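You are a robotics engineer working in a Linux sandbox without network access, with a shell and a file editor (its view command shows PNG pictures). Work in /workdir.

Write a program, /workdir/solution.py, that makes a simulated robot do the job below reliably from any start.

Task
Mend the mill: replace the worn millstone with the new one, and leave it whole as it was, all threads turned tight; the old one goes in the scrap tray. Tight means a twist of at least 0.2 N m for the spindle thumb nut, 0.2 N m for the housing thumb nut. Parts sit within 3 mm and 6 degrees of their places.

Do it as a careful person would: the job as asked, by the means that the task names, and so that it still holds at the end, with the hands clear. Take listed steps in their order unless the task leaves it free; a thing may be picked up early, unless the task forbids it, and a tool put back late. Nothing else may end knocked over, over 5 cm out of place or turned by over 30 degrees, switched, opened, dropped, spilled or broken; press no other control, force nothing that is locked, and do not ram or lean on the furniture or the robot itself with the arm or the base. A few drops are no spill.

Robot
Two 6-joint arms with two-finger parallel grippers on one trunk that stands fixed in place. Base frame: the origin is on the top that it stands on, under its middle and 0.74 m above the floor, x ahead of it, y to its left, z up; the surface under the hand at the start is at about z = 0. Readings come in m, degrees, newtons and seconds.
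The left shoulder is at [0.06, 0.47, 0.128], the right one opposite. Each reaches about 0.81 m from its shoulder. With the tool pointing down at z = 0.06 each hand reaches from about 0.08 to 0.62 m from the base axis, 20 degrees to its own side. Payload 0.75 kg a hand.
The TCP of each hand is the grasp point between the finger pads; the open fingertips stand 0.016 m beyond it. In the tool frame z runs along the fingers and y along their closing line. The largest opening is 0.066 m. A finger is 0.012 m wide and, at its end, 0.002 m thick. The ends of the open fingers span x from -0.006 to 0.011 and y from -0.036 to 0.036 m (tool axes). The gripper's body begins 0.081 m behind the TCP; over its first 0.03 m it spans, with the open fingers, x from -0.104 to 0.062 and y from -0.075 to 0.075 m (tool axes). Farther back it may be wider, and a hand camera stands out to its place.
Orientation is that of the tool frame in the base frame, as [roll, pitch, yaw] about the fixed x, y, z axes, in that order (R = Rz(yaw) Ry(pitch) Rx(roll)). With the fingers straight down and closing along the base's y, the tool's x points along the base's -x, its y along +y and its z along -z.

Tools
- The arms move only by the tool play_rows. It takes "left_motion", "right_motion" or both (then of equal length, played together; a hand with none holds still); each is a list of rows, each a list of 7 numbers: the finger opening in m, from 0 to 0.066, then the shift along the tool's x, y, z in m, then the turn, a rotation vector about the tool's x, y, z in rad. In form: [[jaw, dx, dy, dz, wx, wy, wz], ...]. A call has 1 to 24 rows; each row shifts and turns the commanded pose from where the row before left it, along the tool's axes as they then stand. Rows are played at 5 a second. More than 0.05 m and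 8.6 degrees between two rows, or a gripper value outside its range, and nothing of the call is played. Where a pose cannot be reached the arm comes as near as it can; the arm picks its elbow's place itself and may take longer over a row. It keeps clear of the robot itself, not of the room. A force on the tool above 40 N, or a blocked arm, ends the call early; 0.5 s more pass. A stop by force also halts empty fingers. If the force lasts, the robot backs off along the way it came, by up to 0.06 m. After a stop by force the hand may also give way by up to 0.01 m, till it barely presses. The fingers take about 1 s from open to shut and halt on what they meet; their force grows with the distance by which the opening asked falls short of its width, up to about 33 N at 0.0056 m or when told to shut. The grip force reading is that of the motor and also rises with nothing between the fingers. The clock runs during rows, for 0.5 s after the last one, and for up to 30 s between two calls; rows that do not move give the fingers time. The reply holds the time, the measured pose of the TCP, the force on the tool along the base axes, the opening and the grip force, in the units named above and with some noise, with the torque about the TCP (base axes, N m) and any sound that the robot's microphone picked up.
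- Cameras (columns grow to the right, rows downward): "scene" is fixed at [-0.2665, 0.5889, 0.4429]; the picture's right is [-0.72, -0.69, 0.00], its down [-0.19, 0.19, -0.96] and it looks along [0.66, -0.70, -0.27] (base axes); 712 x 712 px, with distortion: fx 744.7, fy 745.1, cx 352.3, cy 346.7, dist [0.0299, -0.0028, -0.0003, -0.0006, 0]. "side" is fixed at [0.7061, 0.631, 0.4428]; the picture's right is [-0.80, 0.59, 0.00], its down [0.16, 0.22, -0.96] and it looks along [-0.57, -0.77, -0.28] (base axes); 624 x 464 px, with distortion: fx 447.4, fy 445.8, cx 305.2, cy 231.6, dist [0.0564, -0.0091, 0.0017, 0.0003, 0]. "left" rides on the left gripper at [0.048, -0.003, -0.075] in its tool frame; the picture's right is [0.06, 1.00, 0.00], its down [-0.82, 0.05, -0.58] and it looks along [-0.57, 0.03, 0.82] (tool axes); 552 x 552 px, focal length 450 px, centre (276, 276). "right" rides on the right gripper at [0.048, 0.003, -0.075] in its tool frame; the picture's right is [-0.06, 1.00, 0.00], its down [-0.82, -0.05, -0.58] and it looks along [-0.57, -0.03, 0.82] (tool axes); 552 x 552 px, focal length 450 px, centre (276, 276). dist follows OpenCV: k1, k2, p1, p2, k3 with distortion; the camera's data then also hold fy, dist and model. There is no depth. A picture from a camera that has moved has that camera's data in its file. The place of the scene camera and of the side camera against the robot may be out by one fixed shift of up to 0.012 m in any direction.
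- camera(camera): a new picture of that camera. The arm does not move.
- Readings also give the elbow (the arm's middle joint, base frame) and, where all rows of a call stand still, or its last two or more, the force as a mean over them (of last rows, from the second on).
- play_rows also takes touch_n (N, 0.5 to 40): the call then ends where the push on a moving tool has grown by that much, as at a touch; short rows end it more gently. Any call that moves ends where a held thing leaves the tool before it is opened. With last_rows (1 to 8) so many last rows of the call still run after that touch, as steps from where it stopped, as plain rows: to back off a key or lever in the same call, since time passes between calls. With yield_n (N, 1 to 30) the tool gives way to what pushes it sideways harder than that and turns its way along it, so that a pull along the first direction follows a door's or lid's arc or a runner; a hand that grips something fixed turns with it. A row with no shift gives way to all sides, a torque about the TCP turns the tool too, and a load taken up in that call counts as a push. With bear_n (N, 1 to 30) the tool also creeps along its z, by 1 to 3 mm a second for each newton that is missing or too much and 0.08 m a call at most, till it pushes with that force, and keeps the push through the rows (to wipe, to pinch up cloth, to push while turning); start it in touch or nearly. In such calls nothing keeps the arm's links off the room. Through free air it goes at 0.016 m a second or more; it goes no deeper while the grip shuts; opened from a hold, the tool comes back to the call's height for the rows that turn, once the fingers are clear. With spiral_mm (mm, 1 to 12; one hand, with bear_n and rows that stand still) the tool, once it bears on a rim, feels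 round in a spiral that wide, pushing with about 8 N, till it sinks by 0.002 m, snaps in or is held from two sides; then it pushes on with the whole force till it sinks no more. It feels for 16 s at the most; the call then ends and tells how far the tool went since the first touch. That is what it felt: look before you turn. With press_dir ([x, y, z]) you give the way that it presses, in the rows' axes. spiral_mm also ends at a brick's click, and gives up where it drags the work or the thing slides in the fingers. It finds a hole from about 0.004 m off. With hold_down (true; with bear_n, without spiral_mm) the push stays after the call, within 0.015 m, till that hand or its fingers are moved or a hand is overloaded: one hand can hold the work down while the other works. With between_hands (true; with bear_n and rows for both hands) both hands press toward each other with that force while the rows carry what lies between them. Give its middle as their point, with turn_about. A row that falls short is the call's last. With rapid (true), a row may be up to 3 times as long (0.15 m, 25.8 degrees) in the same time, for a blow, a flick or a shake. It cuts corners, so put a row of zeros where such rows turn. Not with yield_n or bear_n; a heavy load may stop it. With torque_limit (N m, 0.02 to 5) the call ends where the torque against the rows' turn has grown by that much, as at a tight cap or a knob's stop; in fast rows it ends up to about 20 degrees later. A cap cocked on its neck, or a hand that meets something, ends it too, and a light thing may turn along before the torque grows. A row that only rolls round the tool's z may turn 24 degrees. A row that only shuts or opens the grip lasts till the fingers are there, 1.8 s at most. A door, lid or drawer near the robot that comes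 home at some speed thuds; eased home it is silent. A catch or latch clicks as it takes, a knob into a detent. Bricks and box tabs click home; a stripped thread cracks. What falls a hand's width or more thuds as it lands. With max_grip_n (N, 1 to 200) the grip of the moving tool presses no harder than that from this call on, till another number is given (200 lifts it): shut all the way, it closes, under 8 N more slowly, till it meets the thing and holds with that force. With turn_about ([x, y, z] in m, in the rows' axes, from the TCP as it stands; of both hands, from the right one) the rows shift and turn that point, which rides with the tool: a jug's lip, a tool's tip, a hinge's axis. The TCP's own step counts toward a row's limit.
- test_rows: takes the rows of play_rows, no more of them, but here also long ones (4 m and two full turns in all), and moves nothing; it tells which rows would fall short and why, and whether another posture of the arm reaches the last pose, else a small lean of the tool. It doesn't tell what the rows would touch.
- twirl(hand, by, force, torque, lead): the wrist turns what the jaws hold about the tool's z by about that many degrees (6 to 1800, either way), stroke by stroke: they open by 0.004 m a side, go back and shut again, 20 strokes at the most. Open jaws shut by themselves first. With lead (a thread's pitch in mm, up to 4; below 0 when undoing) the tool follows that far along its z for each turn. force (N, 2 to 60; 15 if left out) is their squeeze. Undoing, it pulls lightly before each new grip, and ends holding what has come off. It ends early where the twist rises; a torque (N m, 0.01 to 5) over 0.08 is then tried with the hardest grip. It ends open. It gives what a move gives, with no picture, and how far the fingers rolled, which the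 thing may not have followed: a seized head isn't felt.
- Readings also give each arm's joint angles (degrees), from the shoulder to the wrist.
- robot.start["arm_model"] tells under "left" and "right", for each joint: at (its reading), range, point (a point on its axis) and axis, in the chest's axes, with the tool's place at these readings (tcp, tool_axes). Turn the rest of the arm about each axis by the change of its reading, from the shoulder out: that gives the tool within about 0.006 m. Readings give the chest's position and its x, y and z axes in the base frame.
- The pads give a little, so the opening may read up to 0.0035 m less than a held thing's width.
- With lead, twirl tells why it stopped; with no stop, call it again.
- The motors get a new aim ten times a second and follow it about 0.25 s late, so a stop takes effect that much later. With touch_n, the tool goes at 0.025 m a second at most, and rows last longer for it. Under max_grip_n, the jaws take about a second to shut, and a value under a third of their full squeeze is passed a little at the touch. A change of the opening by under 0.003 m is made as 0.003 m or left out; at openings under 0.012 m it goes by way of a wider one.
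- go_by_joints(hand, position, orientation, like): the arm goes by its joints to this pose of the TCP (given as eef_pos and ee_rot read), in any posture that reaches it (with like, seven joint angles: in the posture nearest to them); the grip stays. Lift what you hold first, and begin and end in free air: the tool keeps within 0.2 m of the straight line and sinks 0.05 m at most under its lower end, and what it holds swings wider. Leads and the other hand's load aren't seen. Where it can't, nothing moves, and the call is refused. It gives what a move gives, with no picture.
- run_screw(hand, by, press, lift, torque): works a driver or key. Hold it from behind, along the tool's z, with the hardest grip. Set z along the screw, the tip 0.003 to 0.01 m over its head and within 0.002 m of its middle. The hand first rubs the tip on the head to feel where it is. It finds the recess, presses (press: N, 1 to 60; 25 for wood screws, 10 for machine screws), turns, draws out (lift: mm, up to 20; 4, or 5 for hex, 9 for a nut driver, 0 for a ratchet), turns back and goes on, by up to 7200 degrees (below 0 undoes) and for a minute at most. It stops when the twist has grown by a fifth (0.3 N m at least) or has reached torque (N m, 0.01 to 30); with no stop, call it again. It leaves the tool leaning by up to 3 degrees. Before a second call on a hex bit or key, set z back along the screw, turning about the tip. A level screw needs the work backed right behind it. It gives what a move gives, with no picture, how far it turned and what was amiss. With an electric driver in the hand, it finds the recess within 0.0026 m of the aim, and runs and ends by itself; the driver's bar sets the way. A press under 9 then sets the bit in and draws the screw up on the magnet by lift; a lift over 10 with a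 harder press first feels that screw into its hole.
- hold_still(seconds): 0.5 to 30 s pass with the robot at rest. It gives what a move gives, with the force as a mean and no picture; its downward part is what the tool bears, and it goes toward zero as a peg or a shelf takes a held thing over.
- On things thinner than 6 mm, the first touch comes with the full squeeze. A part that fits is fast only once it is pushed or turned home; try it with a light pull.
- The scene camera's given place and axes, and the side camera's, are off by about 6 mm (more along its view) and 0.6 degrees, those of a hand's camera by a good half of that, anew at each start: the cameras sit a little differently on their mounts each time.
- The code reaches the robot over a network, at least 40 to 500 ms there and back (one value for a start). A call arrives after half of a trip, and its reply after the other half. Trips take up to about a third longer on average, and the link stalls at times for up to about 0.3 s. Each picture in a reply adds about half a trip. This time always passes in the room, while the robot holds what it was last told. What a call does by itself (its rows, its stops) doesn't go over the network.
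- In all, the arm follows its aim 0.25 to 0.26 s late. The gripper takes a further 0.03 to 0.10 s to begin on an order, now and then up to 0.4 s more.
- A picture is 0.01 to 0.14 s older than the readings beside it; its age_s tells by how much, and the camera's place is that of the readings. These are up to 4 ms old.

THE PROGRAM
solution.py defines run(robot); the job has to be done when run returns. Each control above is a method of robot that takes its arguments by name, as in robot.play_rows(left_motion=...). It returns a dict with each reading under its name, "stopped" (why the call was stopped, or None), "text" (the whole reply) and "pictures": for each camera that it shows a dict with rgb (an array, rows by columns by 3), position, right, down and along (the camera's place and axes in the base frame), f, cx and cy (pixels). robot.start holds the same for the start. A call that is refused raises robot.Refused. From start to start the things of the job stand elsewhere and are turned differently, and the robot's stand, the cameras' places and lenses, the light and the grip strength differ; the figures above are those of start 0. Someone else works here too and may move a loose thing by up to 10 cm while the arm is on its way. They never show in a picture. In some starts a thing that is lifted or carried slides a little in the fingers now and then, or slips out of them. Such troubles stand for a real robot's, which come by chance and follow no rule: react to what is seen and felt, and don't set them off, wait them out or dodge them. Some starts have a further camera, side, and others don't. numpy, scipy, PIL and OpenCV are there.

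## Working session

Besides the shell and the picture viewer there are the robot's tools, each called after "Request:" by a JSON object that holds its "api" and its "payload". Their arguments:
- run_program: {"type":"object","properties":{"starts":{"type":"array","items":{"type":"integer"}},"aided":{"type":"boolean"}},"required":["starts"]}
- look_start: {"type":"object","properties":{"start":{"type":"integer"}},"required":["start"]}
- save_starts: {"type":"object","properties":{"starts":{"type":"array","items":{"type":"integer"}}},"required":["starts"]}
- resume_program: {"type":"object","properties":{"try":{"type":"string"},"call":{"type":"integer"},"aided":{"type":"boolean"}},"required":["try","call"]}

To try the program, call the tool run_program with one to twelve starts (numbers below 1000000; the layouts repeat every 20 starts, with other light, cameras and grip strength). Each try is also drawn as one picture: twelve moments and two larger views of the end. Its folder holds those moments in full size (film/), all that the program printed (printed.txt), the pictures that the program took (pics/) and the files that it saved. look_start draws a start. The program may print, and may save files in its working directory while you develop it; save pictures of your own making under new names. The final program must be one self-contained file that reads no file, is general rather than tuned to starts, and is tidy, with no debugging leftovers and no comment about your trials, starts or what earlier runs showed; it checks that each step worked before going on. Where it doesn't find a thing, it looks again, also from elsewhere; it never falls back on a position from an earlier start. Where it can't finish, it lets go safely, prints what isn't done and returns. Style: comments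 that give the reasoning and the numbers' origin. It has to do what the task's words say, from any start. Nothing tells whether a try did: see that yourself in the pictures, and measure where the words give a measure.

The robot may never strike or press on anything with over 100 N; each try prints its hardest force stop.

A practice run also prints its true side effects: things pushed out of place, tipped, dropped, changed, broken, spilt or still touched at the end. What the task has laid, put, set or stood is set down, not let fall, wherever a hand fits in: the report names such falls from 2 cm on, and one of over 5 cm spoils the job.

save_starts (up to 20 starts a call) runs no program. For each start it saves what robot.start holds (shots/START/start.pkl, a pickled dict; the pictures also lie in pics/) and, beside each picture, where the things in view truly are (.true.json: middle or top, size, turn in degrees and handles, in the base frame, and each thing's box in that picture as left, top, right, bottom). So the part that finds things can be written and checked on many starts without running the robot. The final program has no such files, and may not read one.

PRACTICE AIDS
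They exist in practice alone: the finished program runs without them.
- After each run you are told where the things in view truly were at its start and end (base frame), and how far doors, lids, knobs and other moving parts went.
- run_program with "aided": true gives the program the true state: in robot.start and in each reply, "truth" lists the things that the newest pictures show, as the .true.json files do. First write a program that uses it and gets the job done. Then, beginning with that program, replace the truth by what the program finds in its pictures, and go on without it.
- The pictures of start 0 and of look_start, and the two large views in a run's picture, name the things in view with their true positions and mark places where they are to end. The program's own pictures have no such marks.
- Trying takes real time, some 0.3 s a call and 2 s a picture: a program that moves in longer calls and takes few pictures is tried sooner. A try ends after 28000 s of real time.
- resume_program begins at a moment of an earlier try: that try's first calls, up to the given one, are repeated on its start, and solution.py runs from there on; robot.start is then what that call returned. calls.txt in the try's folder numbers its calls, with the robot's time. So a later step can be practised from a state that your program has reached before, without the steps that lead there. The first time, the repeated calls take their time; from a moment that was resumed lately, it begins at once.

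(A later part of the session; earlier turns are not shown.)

```bash
cd /workdir; cat src/a_geometry.py src/b_vision.py
```

```text
"""Mends the mill: takes it apart, changes the millstone, and puts it together again.

The fixed cameras are too coarse for fits with a millimetre of play, and the arms' readings are
degrees out. So the program fits the outlines of the mill and its parts in the hand cameras'
pictures, learns each arm's errors from these fits, and moves in the mill's own frame. Each step
checks its result; after any trouble the bench is looked over and the step is done again.
"""
import itertools

import cv2
import numpy as np
from scipy.linalg import block_diag
from scipy.spatial import ConvexHull
from scipy.spatial.transform import Rotation

norm = np.linalg.norm


# ---------------------------------------------------------------- poses (4 x 4)

def turn(vector):
    return Rotation.from_rotvec(vector).as_matrix()


def frame(place=(0, 0, 0), axes=None):
    T = np.eye(4)
    T[:3, 3] = place
    if axes is not None:
        T[:3, :3] = axes
    return T


def inv(T):
    return frame(-T[:3, :3].T @ T[:3, 3], T[:3, :3].T)


def apply(T, points):
    return np.asarray(points) @ T[:3, :3].T + T[:3, 3]


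def twist(T):
    """A pose as six numbers, shift and rotation vector; nudge is the way back."""
    return np.r_[T[:3, 3], Rotation.from_matrix(T[:3, :3]).as_rotvec()]


def nudge(x):
    return frame(x[:3], turn(x[3:]))


def gap(T, U):
    """Shift and turn that lead from U to T, in the axes that both are given in."""
    return twist(frame(T[:3, 3] - U[:3, 3], T[:3, :3] @ U[:3, :3].T))


def moved(T, x):
    return frame(T[:3, 3] + x[:3], turn(x[3:]) @ T[:3, :3])


def raised(T, height):
    return frame((0, 0, height)) @ T


def spin(angle):
    return frame(axes=turn((0, 0, angle)))


def heading(T):
    return np.arctan2(T[1, 0] - T[0, 1], T[0, 0] + T[1, 1])


def facing(T):
    """The yaw of a tool pose, as downward takes it."""
    return np.arctan2(-T[0, 1], T[1, 1])


def tilt(T):
    return np.arccos(np.clip(T[2, 2], -1, 1))


def upright(T):
    return frame(T[:3, 3]) @ spin(heading(T))


def wrap(angle, period=2 * np.pi):
    return (angle + period / 2) % period - period / 2


def downward(place, yaw, lean=0.):
    """Tool pose with the fingers down, their tips leaning out towards yaw."""
    return frame(place, turn((0, 0, yaw)) @ turn((0, -lean, 0)) @ np.diag([-1., 1, -1]))


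def backed(tool, length):
    return tool @ frame((0, 0, -length))


def meeting(camera, ray, height):
    """Where a camera's ray comes down to this height."""
    ray = camera[:3, :3] @ ray
    return camera[:3, 3] + ray * (height - camera[2, 3]) / min(ray[2], -1e-3)


def spread(shift, angle):
    """Covariance of a pose from standard deviations in m and degrees."""
    return np.diag(np.r_[np.ones(3) * shift, np.radians(np.ones(3) * angle)] ** 2)


def grid(reach, step, axes=np.eye(3)):
    """Shifts on a square grid in the plane of the first two of these axes."""
    marks = np.linspace(-reach, reach, 2 * int(round(reach / step)) + 1)
    return np.array(np.meshgrid(marks, marks)).reshape(2, -1).T @ axes[:3, :2].T


def carried(doubt, T):
    """The covariance of a frame's pose, in the own axes of something that rides on it at T."""
    R = T[:3, :3].T
    A = np.block([[R, R @ np.cross(T[:3, 3], np.eye(3))], [np.zeros((3, 3)), R]])
    return A @ doubt @ A.T


# ---------------------------------------------------------------- finding outlines in pictures

def shade(rgb):
    """Log brightness and two log colour ratios: their steps at an edge hardly
    depend on the light or on a camera's colour cast. All strong reds count alike."""
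    log = np.log(np.asarray(rgb, np.float32) + 20)
    return np.stack([0.35 * log.mean(-1), np.minimum(log[..., 0] - log[..., 1], 0.7),
                     0.8 * (log[..., 1] - log[..., 2])], -1)


SHADES = {name: shade(rgb) for name, rgb in dict(
    wood=(230, 170, 100), green=(70, 120, 75), grey=(190, 170, 145), white=(225, 205, 175),
    black=(50, 40, 35), stone=(235, 205, 155), worn=(150, 100, 60), red=(200, 45, 35),
    brass=(160, 105, 15), steel=(200, 185, 165)).items()}


def agreement(step, change):
    """How far steps of shade go the expected way. Where none is expected, any way counts."""
    return np.where(change.any(-1), (step * change).sum(-1), norm(step, axis=-1))


class Piece:
    """A convex piece of a thing. A 'solid' shows its outline and hides what is behind
    it, a 'screen' only hides; a 'face' is a flat end of one, a 'hole' a dark opening, and a
    'throat' a hole that is seen through the open top of a solid."""

    def __init__(self, points, colour, kind='solid', weight=1.):
        self.points, self.colour, self.kind, self.weight = points, colour, kind, weight
        self.planes = None
        if kind in ('solid', 'screen'):
            planes = ConvexHull(points).equations
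            self.planes = planes[np.unique(np.round(planes, 4), axis=0, return_index=True)[1]]

    def distance(self, points):
        """About how far each point lies outside the piece."""
        return (points @ self.planes[:, :3].T + self.planes[:, 3]).max(1)

    def depth(self, T, rays):
        """Depth at which rays from the camera enter the piece, which lies at T."""
        normals = self.planes[:, :3] @ T[:3, :3].T
        slope = rays @ normals.T
        slope[np.abs(slope) < 1e-12] = 1e-12
        depth = (normals @ T[:3, 3] - self.planes[:, 3]) / slope
        enter = np.where(slope < 0, depth, 0).max(1)
        leave = np.where(slope > 0, depth, np.inf).min(1)
        return np.where(enter < leave, enter, np.inf)


class View:
    """A hand camera's picture. All poses in here are in the camera's frame."""

    def __init__(self, picture):
        self.rgb, self.f = picture['rgb'], picture['f']
        self.centre = np.array([picture['cx'], picture['cy']]) - 0.5
        self.size = np.array(self.rgb.shape[1::-1])
        self.shades = shade(cv2.GaussianBlur(self.rgb.astype(np.float32), (0, 0), 0.8))
        self.slopes = {}

    def pixels(self, points):
        return points[..., :2] / np.maximum(points[..., 2:], 1e-3) * self.f + self.centre

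    def rays(self, uv):
        return np.concatenate([(uv - self.centre) / self.f, np.ones(uv.shape[:-1] + (1,))], -1)

    def inside(self, uv, margin=4):
        return ((uv > margin) & (uv < self.size - 1 - margin)).all(-1)

    def sample(self, uv, image=None):
        uv = uv.astype(np.float32)
        return cv2.remap(self.shades if image is None else image, uv[..., 0], uv[..., 1],
                         cv2.INTER_LINEAR, borderMode=cv2.BORDER_REPLICATE)

    def patches(self, mask, area):
        """Rays through the middles of the three largest patches of a mask that cover this many pixels."""
        mask = cv2.morphologyEx(mask.astype(np.uint8), cv2.MORPH_OPEN, np.ones((5, 5)))
        _, _, stats, middles = cv2.connectedComponentsWithStats(mask)
        areas = stats[1:, cv2.CC_STAT_AREA]
        return [self.rays(middles[k + 1]) for k in np.argsort(-areas)[:3] if areas[k] > area]

    def red(self, T, reach):
        """The share of red in a square around a pose. Its two colour ratios differ by
        about 0.6, those of light and dark wood by under 0.2."""
        uv = self.pixels(apply(T, grid(reach, reach / 5)))
        return ((self.sample(uv[None])[0] @ (0, 1, -1) > 0.4) & self.inside(uv)).mean()

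    def outline(self, piece, T, spacing):
        """Points along the piece's outline, and the outward direction in the picture."""
        corners = apply(T, piece.points)
        if corners[:, 2].min() < 0.008:
            return np.zeros((0, 3)), np.zeros((0, 2))
        uv = self.pixels(corners)
        i = cv2.convexHull(uv.astype(np.float32), returnPoints=False)[:, 0]
        j = np.roll(i, -1)
        sides = uv[j] - uv[i]
        lengths = norm(sides, axis=1) + 1e-9
        ends = np.r_[0, np.cumsum(lengths)]
        count = int(np.clip(ends[-1] / spacing, 14, 900))
        along = (np.arange(count) + 0.5) * ends[-1] / count
        k = np.searchsorted(ends, along) - 1
        i, j, t = i[k], j[k], (along - ends[k]) / lengths[k]
        t = (t * corners[i, 2] / (t * corners[i, 2] + (1 - t) * corners[j, 2]))[:, None]
        points = piece.points[i] * (1 - t) + piece.points[j] * t
        outward = sides[k, ::-1] * (1, -1) / lengths[k, None]
        outward *= np.sign(((uv[i] - uv.mean(0)) * outward).sum())
        seen = self.inside(self.pixels(apply(T, points)))
        return points[seen], outward[seen]

    def edges(self, pieces, T, others=(), spacing=5):
        """The visible part of the pieces' outlines: points, outward directions, the change
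        of shade to expect across them, and weights. others are (piece, pose) pairs."""
        shown = [p for p in pieces if p.kind != 'screen']
        outlines = [self.outline(p, T, spacing) for p in shown]
        points, outward = (np.vstack(part) for part in zip(*outlines))
        owner = np.repeat(np.arange(len(shown)), [len(o[0]) for o in outlines])
        solids = [(p, U) for p, U in [(p, T) for p in pieces] + list(others)
                  if p.planes is not None]
        depth = apply(T, points)[:, 2]
        uv = self.pixels(apply(T, points))
        on, outside, within = (
            np.array([p.depth(U, self.rays(uv + step * outward)) for p, U in solids])
            for step in (0, 3, -3))
        own = np.array([[p is q and U is T for q in shown] for p, U in solids])[:, owner]
        colours = np.array([p.colour for p, _ in solids] + ['wood'])
        for k, piece in enumerate(shown):
            if piece.kind == 'throat':
                rays = self.rays(uv[owner == k])
                for j in np.flatnonzero(colours[:-1] == piece.colour):
                    entry = apply(inv(T), rays * np.minimum(on[j, owner == k], 9)[:, None])
                    own[j, owner == k] = entry[:, 2] > solids[j][0].points[:, 2].max() - 1e-4
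        keep = np.where(own, np.inf, on).min(0) > depth - 0.0008
        keep &= np.where(own, np.inf, np.minimum(outside, within)).min(0) > depth - 0.008
        behind = np.where(np.isfinite(outside.min(0)), outside.argmin(0), -1)
        change = np.array([SHADES[c] for c in colours])[behind]
        for k, piece in enumerate(shown):
            mine = owner == k
            alike = colours[behind[mine]] == piece.colour
            if piece.kind == 'solid':
                # Glossy things mirror the lamps, so they may be darker or brighter than their ground.
                change[mine] = (change[mine] - SHADES[piece.colour]) * (piece.colour not in ('worn', 'brass'))
                keep[mine] &= ~alike
            elif piece.kind == 'face':
                change[mine] = 0
                keep[mine] &= alike & (outside[:, mine].min(0) < depth[mine] + 0.008)
            else:
                change[mine] = (1, 0, 0)
        change = change[keep] / (norm(change[keep], axis=1, keepdims=True) + 1e-9)
        weights = np.array([p.weight for p in shown])[owner[keep]]
        return points[keep], outward[keep], change, weights

    def scan(self, pieces, T, others, shifts, blur=2.5):
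        """Tries the outline at each of many shifts. Returns the pose at which the picture
        steps most as expected along it, and a score from 0 to 1."""
        if blur not in self.slopes:
            soft = cv2.GaussianBlur(self.shades, (0, 0), blur) * blur / 8
            self.slopes[blur] = cv2.Sobel(soft, -1, 1, 0), cv2.Sobel(soft, -1, 0, 1)
        points, outward, change, _ = self.edges(pieces, T, others, spacing=8)
        if len(points) < 12:
            return T, 0.
        uv = self.pixels(apply(T, points) + shifts[:, None])
        slope = sum(self.sample(uv, s) * outward[:, k:k + 1] for k, s in enumerate(self.slopes[blur]))
        scores = (np.clip(agreement(slope, change) / 0.05, 0, 1) * self.inside(uv)).mean(1)
        return frame(shifts[scores.argmax()]) @ T, scores.max()

    def crossings(self, uv, outward, change, reach):
        """Places and strengths of the edges on a short line across each outline point."""
        steps = np.arange(-reach - 2., reach + 3)
        line = uv[:, None] + steps[:, None] * outward[:, None]
        aside = (outward[:, ::-1] * (1, -1))[:, None]
        shades = sum(self.sample(line + k * aside) for k in (-1.5, 0, 1.5)) / 3
        rise = agreement(shades[:, 2:] - shades[:, :-2], change[:, None])
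        before, mid, after = rise[:, :-2], rise[:, 1:-1], rise[:, 2:]
        peak = (mid >= before) & (mid > after) & (mid > 0.025) & (mid > 0.35 * rise.max(1)[:, None])
        fine = 0.5 * (before - after) / np.minimum(before - 2 * mid + after, -1e-9)
        return steps[2:-2] + np.clip(fine, -0.5, 0.5), np.where(peak, mid, 0)

    def fit(self, pieces, T, doubt, others=(), prior=None, reaches=(12, 8, 4, 3)):
        """Pulls the outline onto the picture's edges, searching less far (pixels) in each
        round; doubt is the covariance of the prior, in the thing's own axes. Returns the
        pose, its covariance, and the share and number of outline points that found an edge."""
        prior = T if prior is None else prior
        stiffness = np.linalg.inv(doubt)
        for reach in reaches:
            points, outward, change, weights = self.edges(pieces, T, others)
            if len(points) < 12:
                return T, doubt, 0., 0
            uv = self.pixels(apply(T, points))
            places, strengths = self.crossings(uv, outward, change, reach)
            for scale in np.geomspace(0.6 * reach, max(0.6, 0.2 * reach), 5):
                X = apply(T, points)
                miss = places - ((self.pixels(X) - uv) * outward).sum(1)[:, None]
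                trust = np.sqrt(np.minimum(strengths / 0.3, 1)) / (1 + (miss / scale) ** 2) ** 2
                best = np.arange(len(points)), trust.argmax(1)
                miss, trust = miss[best], trust[best] * weights / max(1.5, 2 * scale) ** 2
                push = np.c_[outward, -(outward * X[:, :2]).sum(1) / X[:, 2]] * self.f / X[:, 2:]
                push = push @ T[:3, :3]
                J = np.c_[push, np.cross(points, push)]
                total = J.T @ (J * trust[:, None]) + stiffness
                pull = J.T @ (trust * miss) - stiffness @ twist(inv(prior) @ T)
                T = T @ nudge(np.linalg.solve(total, pull))
        found = (trust > 0) & (np.abs(miss) < np.maximum(1.5, 0.0004 * self.f / X[:, 2]))
        return T, np.linalg.inv(total), np.average(found, weights=weights), found.sum()
```

```bash
cd /workdir; cat src/c_shapes.py src/d_arm.py
```

```text
# ---------------------------------------------------------------- the things
# Sizes were measured from hand camera pictures. The mill's frame has its origin on
# the table under the spindle, y along the two studs and x away from the robot.

BOARD = 0.014       # top of the work board
DECK = 0.099        # top of the mill's body
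STUD = 0.076        # from the spindle to each stud
TRAY_FLOOR = 0.004
OPEN = 0.066        # the fingers' widest


def ring(radius, z, y=0.):
    angles = np.arange(40) * np.pi / 20
    return np.c_[radius * np.cos(angles), y + radius * np.sin(angles), np.full(40, z)]


def lathe(*profile, y=0.):
    return np.vstack([ring(radius, z, y) for radius, z in profile])


def rod(radius, low, high, y=0.):
    return lathe((radius, low), (radius, high), y=y)


def block(low, high, radius=1e-4):
    """A box with rounded edges."""
    ways = np.array([w for w in np.ndindex(3, 3, 3) if max(w) == 2], float)
    ways *= radius / norm(ways, axis=1, keepdims=True)
    return np.vstack([np.where(side, high, low) + (ways - radius) * (2 * np.array(side) - 1)
                      for side in np.ndindex(2, 2, 2)])


def fingers(opening, kind='screen'):
    """The two fingers in the tool frame; as a screen they are given a safety margin."""
    margin = 0.0012 if kind == 'screen' else 0.
    corners = ((0.0049, -margin, 0.016), (0.0049, 0.0015 + margin, 0.016),
               (0.0236, 0.0042 - margin, -0.045), (0.0158, 0.0317 + margin, -0.045))
    return [Piece(np.array([(0.0034 + x * (width + margin), side * (opening / 2 + y), z + margin)
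                            for x in (1, -1) for width, y, z in corners]), 'black', kind)
            for side in (1, -1)]


def hand_points(opening):
    """Points on the underside of the gripper's body, its camera and its fingers, for keeping clear."""
    points = [grid(1, 1 / 8) * (0.083, 0.075, 0) + (-0.021, 0, -0.081),
              grid(1, 1) * (0.015, 0.025, 0) + (0.051, 0, -0.064)]
    for finger in fingers(opening, 'solid'):
        tips, roots = finger.points[[0, 1, 4, 5]], finger.points[[2, 3, 6, 7]]
        points += [tips + (roots - tips) * t for t in np.linspace(0, 1.5, 10)]
    return np.vstack(points)


def pin(radius, low, high, y=0.):
    return Piece(lathe((radius, low), (radius, high - 0.0015), (radius - 0.0008, high), y=y), 'steel')


def wheel(colour, radius, bore, low, high):
    """A knob or a stone, its bore open at the top and at the very bottom of the thing."""
    return ([Piece(rod(radius, low, high), colour)] + [Piece(ring(radius, z), colour, 'face') for z in (low, high)]
            + [Piece(ring(bore, z), colour, 'hole') for z in (0, high)])


def bin_of(x, y, height, colour):
    """A floor and eight walls, 3 mm thick; the short ones stand for the rounded corners."""
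    rim = np.array([(x, y - 0.006), (x - 0.006, y), (0.006 - x, y), (-x, y - 0.006)])
    rim = np.vstack([rim, -rim])
    plans = [(rim, TRAY_FLOOR)] + [(np.vstack([side, side * (1 - 0.003 / x, 1 - 0.003 / y)]), height)
                                   for side in np.stack([rim, np.roll(rim, 1, 0)], 1)]
    return [Piece(np.array([(*p, z) for p in plan for z in (0.0015, top)]), colour) for plan, top in plans]


PLANK = Piece(block((-0.14, -0.42, 0), (0.16, 0.42, BOARD)), 'wood', 'screen')
BODY = [Piece(block((-0.0545, -0.0995, 0.016), (0.0545, 0.0995, 0.099), 0.006), 'green'),
        Piece(block((-0.078, -0.014, 0.05), (-0.054, 0.014, 0.083)), 'steel', 'screen'),
        Piece(rod(0.0219, 0.099, 0.103), 'steel'), pin(0.00375, 0.103, 0.135),
        pin(0.0029, 0.099, 0.119, STUD), pin(0.0029, 0.099, 0.119, -STUD)]
HOUSING = [Piece(np.vstack([rod(0.0399, 0, 0.006), rod(0.0134, 0, 0.006, STUD),
                            rod(0.0134, 0, 0.006, -STUD)]), 'grey'),
           Piece(rod(0.0362, 0.006, 0.036), 'grey'), Piece(rod(0.0252, 0.036, 0.062), 'grey'),
           Piece(ring(0.0179, 0.062), 'grey', 'hole'),
           Piece(ring(0.0039, 0.006, STUD), 'grey', 'hole'),
           Piece(ring(0.0039, 0.006, -STUD), 'grey', 'hole')]
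# The funnel's rim is white on white, and its edges vanish in some light, so they count little.
FUNNEL = [Piece(rod(0.017, 0, 0.012), 'white'), Piece(rod(0.0252, 0.012, 0.0217), 'white'),
          Piece(lathe((0.0252, 0.0217), (0.0505, 0.0499), (0.0505, 0.072)), 'white'),
          Piece(ring(0.0505, 0.072), 'white', 'face', 0.3), Piece(ring(0.0465, 0.072), 'white', 'hole', 0.3),
          Piece(ring(0.0136, 0.022), 'white', 'throat')]
NUT = [Piece(rod(0.0076, 0, 0.0092), 'black')] + wheel('black', 0.01305, 0.0032, 0.0092, 0.020)
SPINDLE_NUT = [Piece(rod(0.0076, 0, 0.0068), 'brass')] + wheel('brass', 0.01305, 0.0041, 0.0068, 0.018)
WORN_STONE = wheel('worn', 0.028, 0.0044, 0, 0.020)
NEW_STONE = wheel('stone', 0.028, 0.0044, 0, 0.020)
LABEL = Piece(block((-0.0505, -0.03, 0), (-0.0493, 0.03, 0.024)), 'wood', 'screen')
TRAY = bin_of(0.0493, 0.0595, 0.0265, 'red') + [LABEL]


class Thing:
    """A part, with its origin in the middle of its underside.

    pose is in the mill's frame, or in the tool frame while an arm holds it, or None while it
    is not known. seat is its place in the mill. The fingers take it where it is width wide,
    with the TCP at hold, as [off its axis, up]. On its way in it meets its stud or rim at
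    entry above the seat, and slides down to rest above the seat, where a thread begins.
    After a fall it is looked for at tilts of up to topple."""

    def __init__(self, name, pieces, seat=None, width=0., hold=(0, 0), entry=0., rest=0., topple=0.):
        self.name, self.pieces, self.topple = name, pieces, topple
        self.width, self.hold, self.entry, self.rest = width, hold, entry, rest
        self.opening = min(OPEN, width + 0.016)     # of the fingers, to take it or let it go
        self.seat = self.pose = None if seat is None else frame(seat)
        self.seated, self.holder, self.tight = seat is not None, None, True
        self.taken = None           # how it lay in the fingers when they shut
        self.last = np.eye(4)       # where it was when it got lost
        self.fallen = False
        self.points = np.vstack([p.points for p in pieces])
        self.radius = norm(self.points[:, :2], axis=1).max()
        self.height = self.points[:, 2].max()
        self.middle = np.array([0, 0, self.height / 2])
        self.round = np.ptp(self.points[:, 1]) < 1.05 * np.ptp(self.points[:, 0])

    @property
    def place(self):
        """Its pose in the mill's frame, held or not."""
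        return self.holder.pose @ self.pose if self.holder else self.pose

    @property
    def lying(self):
        return self.pose is not None and not self.seated and not self.holder

    def leave(self, pose):
        """Notes that it now stands by itself at pose, or with None, that it is lost."""
        if self.pose is not None:
            self.last = self.place
        if self.holder:
            self.holder.held = None
        self.pose, self.holder, self.seated = pose, None, False


class Trouble(Exception):
    """A step did not go as it should."""


# ---------------------------------------------------------------- an arm

JOINTS = [0, 1, 3, 4, 5, 6]     # of the seven readings, the third is no real joint
# Measured by stepping the joints to and fro: each stops this far short of its aim,
FRICTION = np.radians([0.22, 0.6, 0.43, 0.2, 0.25, 0.35])
# and the weight bends it by this much for each metre of lever.
SOFTNESS = np.radians([0, 2.4, 1.5, 0, 1.5, 0])


class Chain:
    """Kinematics in the base frame, from the arm model of the start."""

    def __init__(self, start, hand):
        model, chest = start['arm_model'][hand], np.array(start['chest position'])
        self.zero = np.radians(model['at'])[JOINTS]
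        self.limits = np.radians(model['range'])[JOINTS]
        self.points = np.array(model['point'])[JOINTS] + chest
        self.axes = np.array(model['axis'])[JOINTS]
        self.axes /= norm(self.axes, axis=1, keepdims=True)
        self.tool = frame(model['tcp'] + chest, Rotation.from_matrix(
            np.array(model['tool_axes']).T).as_matrix())

    def forward(self, q):
        """The tool's pose and its Jacobian."""
        G, axes, points = np.eye(4), [], []
        for axis, point, R in zip(self.axes, self.points, turn(self.axes * (q - self.zero)[:, None])):
            axes.append(G[:3, :3] @ axis)
            points.append(apply(G, point))
            G = G @ frame(point - R @ point, R)
        T = G @ self.tool
        return T, np.c_[np.cross(axes, T[:3, 3] - points), axes].T

    def inverse(self, T, q):
        for _ in range(40):
            U, J = self.forward(q)
            error = gap(T, U)
            if np.abs(error).max() < 1e-5:
                break
            step = np.linalg.solve(J.T @ J + 1e-5 * np.eye(6), J.T @ error)
            q = q + step / max(1, 2 * np.abs(step).max())
            q[2] = max(q[2], 0.25)      # the elbow must not pass through its stretch
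        return q


class Arm:
    """An arm, moved in the mill's frame.

    The true tool lies millimetres and degrees from the read one, mostly by a fixed offset in
    each joint. Every picture of the mill refines, in a Kalman filter, these offsets, the
    robot's place against the mill, and a small rest that holds only near the present pose."""

    REST = spread(0.0007, 0.2)
    OFFSETS = np.diag(np.radians([1.5, 1.5, 1.5, 2.5, 2, 2.5]) ** 2)
    # What is added to the doubt when a picture does not agree with the filter.
    SLACK = block_diag(OFFSETS / 6, spread((0.004, 0.004, 0.001), (0.15, 0.15, 1)), np.zeros((6, 6)))

    def __init__(self, robot, hand):
        self.robot, self.hand = robot, hand
        self.side = 1 if hand == 'left' else -1
        self.chain = Chain(robot.start, hand)
        self.wrist = np.sign(self.chain.axes[5] @ self.chain.tool[:3, 2])
        self.note(robot.start)
        self.jaw, self.held = OPEN, None
        self.drag = np.zeros(6)                 # the way each joint last went, -1 to 1
        self.aim = self.q - self.droop(self.q)  # what the motors are believed to aim at
        self.base, self.state = np.eye(4), np.zeros(18)
        self.doubt = block_diag(self.OFFSETS, spread((0, 0, 0.002), (0.3, 0.3, 0)), self.REST)
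        self.learnt_at, self.sees_mill = self.q, False
        # The camera's place in the tool frame as the pictures give it, until the fingers tell better.
        self.camera = self.mount = inv(self.read) @ self.camera_as_read(robot.start['pictures'][hand])
        self.camera_share = 0.6
        self.find_fingers(View(robot.start['pictures'][hand]))

    @staticmethod
    def camera_as_read(picture):
        axes = np.array([picture['right'], picture['down'], picture['along']]).T
        return frame(picture['position'], Rotation.from_matrix(axes).as_matrix())

    def note(self, reply):
        axes = Rotation.from_euler('xyz', reply[self.hand + '_ee_rot'], degrees=True).as_matrix()
        self.read = frame(reply[self.hand + '_eef_pos'], axes)
        self.q = self.chain.inverse(self.read, np.radians(reply[self.hand + '_joint angles'])[JOINTS])
        self.opening = reply[self.hand + '_opening']
        self.reply = reply

    def placed(self, q, state):
        return nudge(state[6:12]) @ self.base @ self.chain.forward(q + state[:6])[0] @ nudge(state[12:])

    @property
    def pose(self):
        return self.placed(self.q, self.state)

    @property
    def stand(self):
        """The robot's base frame, as this arm has learnt it."""
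        return nudge(self.state[6:12]) @ self.base

    @property
    def shoulder(self):
        return apply(self.stand, self.chain.points[1])

    def bearing(self, place):
        """The direction from the shoulder to a place: the yaw at which the wrist is not rolled."""
        way = np.subtract(place[:2], self.shoulder[:2])
        return np.arctan2(way[1], way[0])

    def roll_at(self, T):
        """How far the wrist is rolled, anticlockwise, with the tool at this pose."""
        return wrap(facing(T) - self.bearing(T[:3, 3]))

    def joints_for(self, T, q):
        goal = inv(self.stand) @ T @ inv(nudge(self.state[12:]))
        return self.chain.inverse(goal, q + self.state[:6]) - self.state[:6]

    def reaches(self, T):
        """True if the pose is reached with the elbow still bent and the joints off their ends."""
        way = apply(inv(self.stand), T[:3, 3]) - self.chain.points[1]
        guess = np.radians([0, 20, 70, 0, 90, 0])
        guess[0] = self.chain.axes[0, 2] * np.arctan2(way[1], way[0])
        q = self.joints_for(T, guess)
        low, high = self.chain.limits.T
        return (np.abs(gap(T, self.placed(q, self.state))).max() < 1e-3 and q[2] > np.radians(24)
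                and (q > low + 0.04).all() and (q < high - 0.04).all())

    # ---- learning from pictures

    def unsettle(self, shift, angle):
        """Allows for the mill, which stands loose, to have slid by about this much."""
        self.doubt[6:12, 6:12] += spread((shift, shift, 0), (0, 0, angle))

    def rebase(self, move, shift, angle):
        """Moves the robot against the mill, by a move that is known to about this much."""
        self.base, self.state[6:12] = move @ self.stand, 0
        self.unsettle(shift, angle)

    def expect(self):
        """Where the mill should lie in the camera's frame."""
        self.unsettle(0.0002, 0.05)
        fade = np.exp(-norm((self.q - self.learnt_at) * (1, 1, 1, 1, 1, 0.3)) / 0.4)
        keep = np.r_[np.ones(12), np.full(6, fade)]
        self.state, self.doubt = self.state * keep, self.doubt * np.outer(keep, keep)
        self.doubt[12:, 12:] += self.REST * max(1 - fade ** 2, 0.05)
        self.learnt_at = self.q
        pose = self.pose
        self.effect = np.array([twist(pose @ inv(self.placed(self.q, self.state + step)))
                                for step in 1e-5 * np.eye(18)]).T / 1e-5
        return inv(pose @ self.camera)

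    def blur(self, doubt):
        """The covariance of the mill's expected pose, from that of the filter's state."""
        return self.effect @ doubt @ self.effect.T

    def learn(self, mill, doubt):
        """Takes in the mill's fitted pose and covariance, which already include the prior."""
        prior = self.blur(self.doubt)
        gain = self.doubt @ self.effect.T @ np.linalg.inv(prior)
        for _ in range(3):
            self.state = self.state + gain @ twist(self.pose @ self.camera @ mill)
        self.doubt = self.doubt - gain @ (prior - doubt) @ gain.T

    def find_fingers(self, view):
        """Finds how the camera sits on its mount from where the open fingers appear. It is out most along
        its view, and the fingers' long edges fit fairly well at wrong depths too, so all are tried."""
        shape, prior = fingers(self.opening, 'solid'), inv(self.mount)
        starts = [view.scan(shape, frame((0, 0, depth)) @ prior, (), grid(0.01, 0.0005))[0]
                  for depth in np.linspace(-0.018, 0.018, 19)]
        T, _, share, _ = max((view.fit(shape, start, spread(0.004, 0.35), prior=prior, reaches=(12, 8, 4, 3))
                              for start in starts), key=lambda fit: fit[2])
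        if share > self.camera_share:
            self.camera, self.camera_share = inv(T), share

    # ---- moving

    def droop(self, q):
        return -SOFTNESS * self.chain.forward(q)[1][2]

    def play(self, rows, **options):
        """Plays rows of six numbers with the present grip. Returns why they stopped, if they did."""
        for k in range(0, len(rows), 24):
            motion = [[float(self.jaw)] + [float(x) for x in row] for row in rows[k:k + 24]]
            self.note(self.robot.play_rows(**{self.hand + '_motion': motion}, **options))
            if self.reply['stopped']:
                # A stop makes the measured pose the commanded one.
                self.drag, self.aim = np.zeros(6), self.q - self.droop(self.q)
                break
        stopped, thing = self.reply['stopped'] or '', self.held
        if thing and ('left the tool' in stopped or self.opening < thing.width - 0.008):
            thing.leave(None)
            thing.fallen = True
            raise Trouble(f'the {thing.name} slipped out of the fingers')
        return stopped

    def go(self, *goals, step=0.03, loaded=False, **options):
        """Moves along straight lines through the goals, slowing down at each. Each joint is
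        aimed ahead by its friction and droop. Unless the tool bears on something, the error
        that is left corrects the belief about the aim, so a second call comes nearer."""
        rows, q, here = [], self.q, self.pose
        aimed = self.chain.forward(self.aim)[0]
        for goal in goals:
            way = gap(goal, here)
            length = max(norm(way[:3]) / step, norm(way[3:]) / 0.11, 1e-6)
            marks = np.linspace(0, 1, int(np.ceil(length)) + 1)[1:]
            for mark in np.r_[marks[:-1], 1 - np.array([0.4, 0.12, 0]) / len(marks)]:
                before, q = q, self.joints_for(moved(here, mark * way), q)
                self.drag = np.clip(self.drag + (q - before) / np.radians(0.08), -1, 1)
                self.aim = q - self.droop(q) + FRICTION * self.drag
                before, aimed = aimed, self.chain.forward(self.aim)[0]
                row = twist(inv(before) @ aimed)
                parts = int(max(norm(row[:3]) / 0.048, norm(row[3:]) / 0.145)) + 1
                rows += [row / parts] * parts
            here = goal
        stopped = self.play(rows, **options)
        if not stopped and not loaded:
            self.aim = self.aim + 0.5 * (self.q - q)
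        return stopped

    def grip(self, opening):
        self.jaw = opening
        self.play([np.zeros(6)])
        return self.opening

    @property
    def rolled(self):
        """The wrist's roll in degrees, clockwise as seen from above."""
        return np.degrees(self.wrist * self.q[5])

    def torque(self):
        """The wrist's clockwise twist at rest, its own friction included."""
        self.play([np.zeros(6)] * 2)
        return -self.read[:3, 2] @ self.reply[self.hand + '_moment']

    def roll(self, to, jaw=None, step=23.9, **options):
        """Sets the jaws, then turns the last joint alone to an angle in degrees."""
        angle = np.radians(to) - self.wrist * self.aim[5]
        count = int(abs(angle) / np.radians(step)) + 1
        rows = [(0, 0, 0, 0, 0, angle / count)] * count
        if jaw is not None:
            self.jaw, rows = jaw, [np.zeros(6)] + rows
        self.aim[5] += self.wrist * angle
        self.drag[5] = np.sign(self.wrist * angle)
        return self.play(rows, **options)
```

```bash
cd /workdir; cat src/e_bench.py
```

```text
# ---------------------------------------------------------------- what is where

SKY = frame((0, 0, 1000), np.diag([1., -1, -1]))    # a camera so high that it looks straight down everywhere
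# How a thing may come to lie, as tilts in rad: on an edge, on its flank or side, or on its head.
TILTS = np.array([0.2, 0.45, 1, 1.57, 2.15, np.pi])


class Bench:
    """Both arms and all that is known about the things, in the mill's frame."""

    def __init__(self, robot):
        self.robot = robot
        self.arms = Arm(robot, 'left'), Arm(robot, 'right')
        # Each hold leaves the fingertips 4 to 6 mm over what the part stands on, or, on
        # the housing's neck and the funnel's rim, as deep as their shape allows.
        self.funnel = Thing('funnel', FUNNEL, (0, 0, 0.149), 0.004, (0.0485, 0.071), 0.012, topple=1.6)
        self.nuts = [Thing(name + ' housing nut', NUT, (0, y, 0.105), 0.0263, (0, 0.022), 0.014, 0.006, np.pi)
                     for name, y in (('left', STUD), ('right', -STUD))]
        self.housing = Thing('housing', HOUSING, (0, 0, DECK), 0.0504, (0, 0.058), 0.020, topple=1.6)
        self.spindle_nut = Thing('spindle nut', SPINDLE_NUT, (0, 0, 0.123), 0.0263, (0, 0.021),
                                 0.012, 0.0075, np.pi)
        self.worn, self.new = (Thing(name, pieces, (0, 0, 0.103), 0.056, (0, 0.020), 0.032, topple=0.5)
                               for name, pieces in (('worn stone', WORN_STONE), ('new stone', NEW_STONE)))
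        self.new.leave(None)
        self.tray = Thing('scrap tray', TRAY)
        self.things = [self.funnel, *self.nuts, self.housing, self.spindle_nut, self.worn,
                       self.new, self.tray]
        self.blocked = []           # outlines of places where something unknown was in the way
        self.board = np.eye(4)      # the work board's pose: the mill's own as it was first found

    def other(self, arm):
        return self.arms[arm is self.arms[0]]

    def nearest(self, place):
        """The arms, the one nearer to a place first."""
        return sorted(self.arms, key=lambda arm: norm(arm.shoulder - place))

    def jolt(self):
        """Notes that the mill has been pushed or twisted, and may have slid a little."""
        for arm in self.arms:
            arm.unsettle(0.001, 0.5)

    def mill(self, without=None):
        """The pieces of the mill's body and of all that sits in it."""
        return BODY + [Piece(apply(t.pose, p.points), p.colour, p.kind, p.weight)
                       for t in self.things if t.seated and t is not without for p in t.pieces]

    def solids(self, without=None):
        """The board and all that stands by itself, as (piece, pose) pairs."""
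        pairs = [(PLANK, self.board)] + [(p, np.eye(4)) for p in BODY]
        pairs += [(p, t.pose) for t in self.things if (t.lying or t.seated) and t is not without for p in t.pieces]
        return [(p, T) for p, T in pairs if p.planes is not None]

    def around(self, view, without=None, mill=True):
        """What may hide a thing in a view, as (piece, pose in the camera's frame) pairs."""
        return view.fingers + [(p, view.world) for p in BODY if mill] + [
            (p, view.world @ t.place) for t in self.things
            if t is not without and (t.lying or t.holder or (mill and t.seated)) for p in t.pieces]

    def level(self, points, without=None):
        """The height of what lies topmost at each of these places."""
        rays = apply(SKY, points * (1, 1, 0)) / SKY[2, 3]
        return np.max([SKY[2, 3] - p.depth(SKY @ T, rays) for p, T in self.solids(without)], 0).clip(0)

    def distances(self, points, without=None):
        """How near each of these points comes to the table or to anything on it."""
        return np.min([points[:, 2]] + [p.distance(apply(inv(T), points)) for p, T in self.solids(without)], 0)

    def clearance(self, points, without=None):
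        return self.distances(points, without).min()

    # ---- seeing the mill and what is held

    def picture(self, arm):
        view = View(self.robot.camera(camera=arm.hand)['pictures'][arm.hand])
        if arm.camera_share < 0.92 and arm.opening > 0.06 and not arm.held:
            arm.find_fingers(view)
        view.fingers = [(p, inv(arm.camera)) for p in fingers(arm.opening)]
        view.world = inv(arm.pose @ arm.camera)
        return view

    def look(self, arm, without=None):
        """Takes a picture, and corrects by it the held thing's pose and the arm's own."""
        view, thing = self.picture(arm), arm.held
        # The funnel's wall is too thin for the opening alone to tell whether it is still held.
        if thing and self.sight_held(arm, view) < 0.25 and arm.opening < 0.001:
            thing.leave(None)
            raise Trouble(f'the {thing.name} is not in the fingers')
        view.mill = self.sight_mill(arm, view, without)
        view.world = inv(arm.pose @ arm.camera)
        return view

    def sight_mill(self, arm, view, without=None):
        """Fits the mill in a picture and lets the arm learn from it. False if it is not seen."""
        prior = arm.expect()
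        pieces, others = self.mill(without), self.around(view, mill=False)
        if without:
            others += [(p, prior @ without.pose) for p in without.pieces]
        doubt = arm.blur(arm.doubt)
        T, after, share, count = view.fit(pieces, prior, doubt, others, prior, (18, 12, 8, 4, 3))
        surprise = twist(inv(prior) @ T)
        odd = surprise @ np.linalg.solve(doubt, surprise) > 25
        # Parts that were put back sit off their seats by their play, so fewer edges agree then.
        refitted = any(t.seated and t.taken is not None for t in self.things)
        if odd or share < (0.52 if refitted else 0.75):
            # The mill may have slid, or the arm have learnt amiss. A fit with a looser prior
            # is believed if it rests on many edges, or on nearly all in view, and is clearly the better.
            doubt = arm.blur(arm.doubt + arm.SLACK)
            starts = T, view.scan(pieces, prior, others, grid(0.02, 0.0015))[0]
            loose = max((view.fit(pieces, start, doubt, others, prior, (24, 18, 12, 8, 4, 3))
                         for start in starts), key=lambda fit: fit[2])
            if loose[2] > max(0 if odd else share + 0.06, 0.5) and loose[3] > (45 if loose[2] > 0.9 else 120):
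                arm.doubt = arm.doubt + arm.SLACK
                (T, after, share, count), odd = loose, False
        seen = share > 0.5 and count > 30 and not odd
        if seen:
            arm.learn(T, after)
        return seen

    def search_mill(self, arm, view):
        """Finds the mill with no idea of its place: tries every turn of it on each large
        green patch. Moves the arm's frame onto it and returns that move, or None."""
        camera, pieces, tries = inv(view.world), self.mill(), []
        for ray in view.patches(view.shades[..., 1] < -0.12, 1500):
            place = meeting(camera, ray, 0.075)
            if norm(place - arm.shoulder) < 0.9:
                tries += [view.scan(pieces, view.world @ frame((*place[:2], 0)) @ spin(yaw), view.fingers,
                                    grid(0.08, 0.004, view.world), blur=5)
                          for yaw in np.radians(np.arange(-90, 90, 6))]
        fits = [view.fit(pieces, T, spread(0.03, 6), view.fingers, reaches=(24, 16, 12, 8, 4, 3))
                for T, _ in sorted(tries, key=lambda t: -t[1])[:5]]
        fits = [f for f in fits if f[2] > 0.58 and f[3] > 120]
        if not fits:
            return None
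        T = max(fits, key=lambda f: f[2])[0]
        if abs(heading(camera @ T)) > np.pi / 2:    # it looks the same when turned half round
            T = T @ spin(np.pi)
        move = inv(frame((*(camera @ T)[:2, 3], 0)) @ spin(heading(camera @ T)))
        arm.rebase(move, 0.05, 10)
        prior = arm.expect()
        arm.learn(*view.fit(pieces, T, arm.blur(arm.doubt), view.fingers, prior, (4, 3))[:2])
        arm.doubt = arm.doubt + arm.SLACK       # a view from this far can be a degree out
        return move

    def sight_held(self, arm, view):
        """Finds how the thing lies in the fingers. It is expected as it was taken; if it is not
        there it has slid, which it can only do along the pads or round their closing line."""
        thing, tool = arm.held, inv(arm.camera)
        others = self.around(view, thing)
        loose = (0.003, 4) if thing.hold[0] else (0.0012, 1.5)
        fit = view.fit(thing.pieces, tool @ thing.taken, carried(spread(*loose), thing.taken),
                       others, reaches=(16, 8, 4, 3))
        if fit[2] < 0.6:
            along = grid(0.012, 0.001, tool[:3, [0, 2]])
            starts = [view.scan(thing.pieces, tool @ frame(axes=turn((0, angle, 0))) @ thing.taken,
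                                others, along) for angle in np.radians(np.arange(-32, 33, 8))]
            doubt = carried(spread((0.005, 0.001, 0.005), (3, 8, 3)), thing.taken)
            other = max((view.fit(thing.pieces, T, doubt, others, reaches=(16, 8, 4, 3))
                         for T, _ in sorted(starts, key=lambda s: -s[1])[:3]), key=lambda f: f[2])
            if other[2] > max(fit[2] + 0.12, 0.45):
                fit, thing.taken = other, arm.camera @ other[0]
        if fit[2] > 0.35:
            thing.pose = arm.camera @ fit[0]
        return fit[2]

    # ---- seeing the things that lie about

    def grounded(self, view, thing, pose):
        """Slides a pose along the line of sight till the thing rests on what is under it."""
        points = apply(pose, thing.points)
        low = points[points[:, 2] < points[:, 2].min() + 0.002]
        ray = apply(pose, thing.middle) - inv(view.world)[:3, 3]
        return frame(ray / ray[2] * (np.median(self.level(low[::4], thing)) - low[:, 2].min())) @ pose

    def postures(self, view, thing, pose):
        """The thing at this place, tipped every way."""
        pose = frame(apply(pose, thing.middle) - thing.middle) @ spin(heading(pose))
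        yield self.grounded(view, thing, pose)
        for angle in TILTS[TILTS <= thing.topple]:
            for way in np.linspace(0, 2 * np.pi, 1 + int(12 * np.sin(angle) ** 0.5), endpoint=False):
                tipped = frame(thing.middle, turn((angle * np.cos(way), angle * np.sin(way), 0)))
                yield self.grounded(view, thing, pose @ tipped @ frame(-thing.middle))

    def steady(self, thing, pose):
        """True if a thing could lie like this: tipped, it must be borne on both sides of its middle."""
        if tilt(pose) > thing.topple + 0.25:
            return False
        points = apply(pose, thing.points)
        gaps = self.distances(points, thing)
        borne = (points[gaps < max(gaps.min(), 0) + 0.004] - apply(pose, thing.middle))[:, :2] @ pose[:2, 2]
        return abs(pose[2, 2]) > 0.98 or max(borne.min(), -borne.max()) < 0.003

    def sight(self, view, thing, guess, reach=0.012):
        """Looks for a thing within reach of a guess, and if it fits badly there, in other postures
        too. Returns its pose and the share of its outline that was found."""
        others, shifts = self.around(view, thing), grid(reach, reach / 12, view.world)
        twirl = 0.1 if thing.round else 8
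        flat, free = spread((0.005, 0.005, 0.001), (0.5, 0.5, twirl)), spread(0.005, (8, 8, twirl))

        def fitted(T, doubt):
            T, _, share, count = view.fit(thing.pieces, T, doubt, others)
            T = inv(view.world) @ T
            return T, share * (count > 14 and self.steady(thing, T))

        pose = guess
        for _ in range(1 if thing.round else 2):    # the first round finds the heading
            start = view.scan(thing.pieces, view.world @ pose, others, shifts)[0]
            pose, share = fitted(start, flat if tilt(guess) < 0.01 else free)
        if share < 0.8 and thing.topple:
            starts = [view.scan(thing.pieces, view.world @ T, others, shifts)
                      for T in self.postures(view, thing, guess)]
            starts = [starts[0], (start, 0)] + sorted(starts[1:], key=lambda s: -s[1])[:4]
            other = max((fitted(T, free) for T, _ in starts), key=lambda f: f[1])
            if other[1] > max(share + 0.1, 0.6):
                pose, share = other
        return upright(pose) if tilt(pose) < max(0.05, 0.0025 / thing.radius) else pose, share

    def shown(self, view, thing, pose):
        """The share of a thing's outline that a view would show."""
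        T = view.world @ pose
        free, whole = (len(view.edges(thing.pieces, T, o)[0]) for o in (self.around(view, thing), ()))
        return free / max(whole, 1) * view.inside(view.pixels(apply(T, thing.points))).mean()

    def plausible(self, view, thing, pose):
        """A find has to be mostly in view, and must neither hover nor lie within something else."""
        if self.shown(view, thing, pose) < 0.6:
            return False
        if thing is self.tray:
            return view.red(view.world @ pose, 0.043) > 0.35
        points = apply(pose, thing.points)
        core = (points + apply(pose, thing.middle)) / 2
        return self.clearance(core, thing) > -0.002 and self.clearance(points, thing) < 0.008

    def search(self, view, thing):
        """Poses that a thing may have in a view, the likeliest first. Its upright outline is tried all
        over the bench and the mill's top; blurred, that fits a tipped thing fairly well too."""
        tiles = np.vstack([apply(self.board, [t + (0, 0, BOARD) for t in grid(0.5, 0.05) if -0.26 < t[0] < 0.21]),
                           [(x, y, DECK) for x in (-0.025, 0.025) for y in (-0.075, -0.025, 0.025, 0.075)]])
        seen = apply(view.world, tiles)
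        tiles = tiles[view.inside(view.pixels(seen), -20) & (norm(seen, axis=1) < 0.5)]
        if thing is self.tray:
            tiles = [tile for tile in tiles if view.red(view.world @ frame(tile), 0.035) > 0.3]
        turns = [0] if thing.round else np.radians(np.arange(-90, 90, 12))
        shifts, blur = grid(0.026, 0.002, view.world), round(np.clip(100 * thing.radius, 2, 4))
        tries = [view.scan(thing.pieces, view.world @ frame(tile) @ spin(heading(thing.last) + angle),
                           view.fingers, shifts, blur) for tile in tiles for angle in turns]
        guesses = []
        for T, _ in sorted(tries, key=lambda t: -t[1])[:40]:
            pose = self.grounded(view, thing, inv(view.world) @ T)
            if all(norm(gap(pose, g) / (1, 1, 1, 1, 1, 20)) > 0.012 for g in guesses) and len(guesses) < 8:
                if self.shown(view, thing, pose) > 0.5:
                    guesses.append(pose)
        finds = sorted((self.sight(view, thing, guess) for guess in guesses), key=lambda f: -f[1])
        finds = [pose for pose, share in finds if share > 0.6 and self.plausible(view, thing, pose)]
        if thing is self.spindle_nut:
            # Unless it mirrors a lamp, brass is far yellower than wood: 1.1 against 0.5 at most.
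            places = [meeting(inv(view.world), ray, 0.025) - thing.middle
                      for ray in view.patches(view.shades[..., 2] > 0.7, 100)]
            finds[:0] = [self.grounded(view, thing, frame(place)) for place in places if -0.28 < place[0] < 0.22]
        return finds

    def spot(self, view, thing):
        """Searches a view for a lost thing. A find counts once a nearer view from another side bears it out."""
        for guess in self.search(view, thing)[:3]:
            place = apply(guess, thing.middle)
            arm = self.nearest(place)[0]
            near = self.overlook(arm, place, 0.35 * arm.side, 0.12 + thing.radius)
            pose, share = self.sight(near, thing, guess, 0.02)
            if share > 0.62 and self.plausible(near, thing, pose):
                return thing.leave(pose)

    def overlook(self, arm, place, angle=0., height=0.26, leans=(0, 0.2, -0.25, 0.4, -0.5, 0.6)):
        """Looks at a place from this height, or from over everything, so that it shows in
        the upper half of the picture, which the fingers leave free."""
        arm.jaw = OPEN
        for level, lean in itertools.product((height, 0.21, 0.26), leans):
            tool = downward((0, 0, max(level, height)), arm.bearing(place) + angle, lean)
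            tool[:3, 3] += place - meeting(tool @ arm.camera, (0, -0.25, 1), place[2])
            if arm.reaches(tool) and self.clearance(apply(tool, hand_points(OPEN))) > 0.02:
                self.travel(arm, tool)
                break
        return self.look(arm)

    def find(self, thing):
        """Looks for a lost thing, first where it last was, then farther and farther from there."""
        last = np.r_[thing.last[:2, 3], BOARD]
        places = apply(self.board, [(x, y, BOARD) for x in (-0.18, -0.06, 0.06, 0.18)
                                    for y in np.linspace(-0.42, 0.42, 7)])
        views = [(place, angle) for angle in (0, 0.9) for place in [last, *places]]
        for place, angle in sorted(views, key=lambda v: norm(v[0] - last) + 0.1 * v[1]):
            if thing.pose is None:
                arm = self.nearest(place)[0]
                self.spot(self.overlook(arm, place, angle * arm.side), thing)
        if thing.pose is None:
            raise Trouble(f'the {thing.name} cannot be found')

    def locate(self, arm):
        """Lets an arm find the mill, from one place after another over the middle of the bench."""
        for x, y, angle in ((0.24, 0.2, 0), (0.2, 0.1, 0), (0.2, 0.25, -0.6), (0.3, 0.3, -0.3),
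                            (0.22, 0.38, 0.6), (0.15, 0.25, 0)):
            place = apply(arm.stand, (x, y * arm.side, 0.33))
            self.travel(arm, downward(place, arm.bearing(place) + angle * arm.side))
            move = self.search_mill(arm, self.picture(arm))
            if move is not None:
                return move
        raise Trouble('the mill cannot be found')

    def follow(self, move, arm):
        """The mill has been moved, so all else now lies otherwise against it."""
        arm.rebase(move, 0.003, 1)
        self.board = move @ self.board
        for thing in self.things:
            thing.last = move @ thing.last
            if thing.lying:
                thing.pose = move @ thing.pose

    def survey(self):
        """Has each arm learn where the mill is, and checks on the things on its side."""
        for arm in self.arms:
            if not (arm.sees_mill and self.overlook(arm, (0, 0, DECK), leans=(0.4, 0.2)).mill):
                move = self.locate(arm)
                if arm.sees_mill:
                    self.follow(move, self.other(arm))
                arm.sees_mill = True
                self.overlook(arm, (0, 0, DECK), leans=(0.4, 0.2))
        for arm, (x, y) in itertools.product(self.arms, ((-0.08, 0.19), (0.06, 0.28))):
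            view = self.overlook(arm, apply(self.board, (x, y * arm.side, BOARD)))
            for thing in self.things:
                if thing.lying and self.shown(view, thing, thing.pose) > 0.9:
                    if self.sight(view, thing, thing.pose)[1] < 0.45:
                        thing.leave(None)
                if thing.pose is None:
                    self.spot(view, thing)
        for thing in self.things:
            self.find(thing)

    # ---- keeping clear

    def travel(self, arm, goal, alone=True):
        """Goes up, across and down, no higher than it takes to clear everything by 18 mm.
        The other arm first makes room."""
        if alone:
            self.retire(self.other(arm))
        points = hand_points(max(arm.opening, arm.jaw))
        if arm.held:
            points = np.vstack([points, apply(arm.held.pose, arm.held.points[::3])])
        before, after = (arm.bearing(T[:3, 3]) + arm.roll_at(T) for T in (arm.pose, goal))
        if abs(after - before) > 2.8:       # the shorter way round might run the wrist into its stop
            rise = max(0.2 - arm.pose[2, 3], 0)
            self.travel(arm, moved(arm.pose, np.array([0, 0, rise, 0, 0, (after - before) / 2])), alone=False)
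        here = arm.pose
        for height in min(here[2, 3], goal[2, 3]) + np.arange(0, 0.3, 0.01):
            begin, end = (raised(T, max(height - T[2, 3], 0)) for T in (here, goal))
            way = gap(end, begin)
            marks = np.linspace(0, 1, int(norm(way[:3]) / 0.02 + norm(way[3:]) / 0.3) + 2)
            if height > 0.315 or all(self.clearance(apply(moved(begin, t * way), points)) > 0.018
                                     for t in marks):
                break
        corners = [T for T, U in ((begin, here), (end, goal)) if T[2, 3] > U[2, 3] + 0.002]
        if arm.go(*corners, goal):
            raise Trouble(f'the {arm.hand} arm met something on its way')

    def retire(self, arm):
        """Takes an arm out of the other's way, to its own side."""
        place = apply(arm.stand, (0.29, 0.44 * arm.side, 0.26))
        if norm((arm.pose[:3, 3] - place)[:2]) > 0.05 or arm.pose[2, 3] < 0.2:
            place[2] = np.clip(arm.pose[2, 3], 0.22, 0.33)
            self.travel(arm, downward(place, arm.bearing(place)), alone=False)
```

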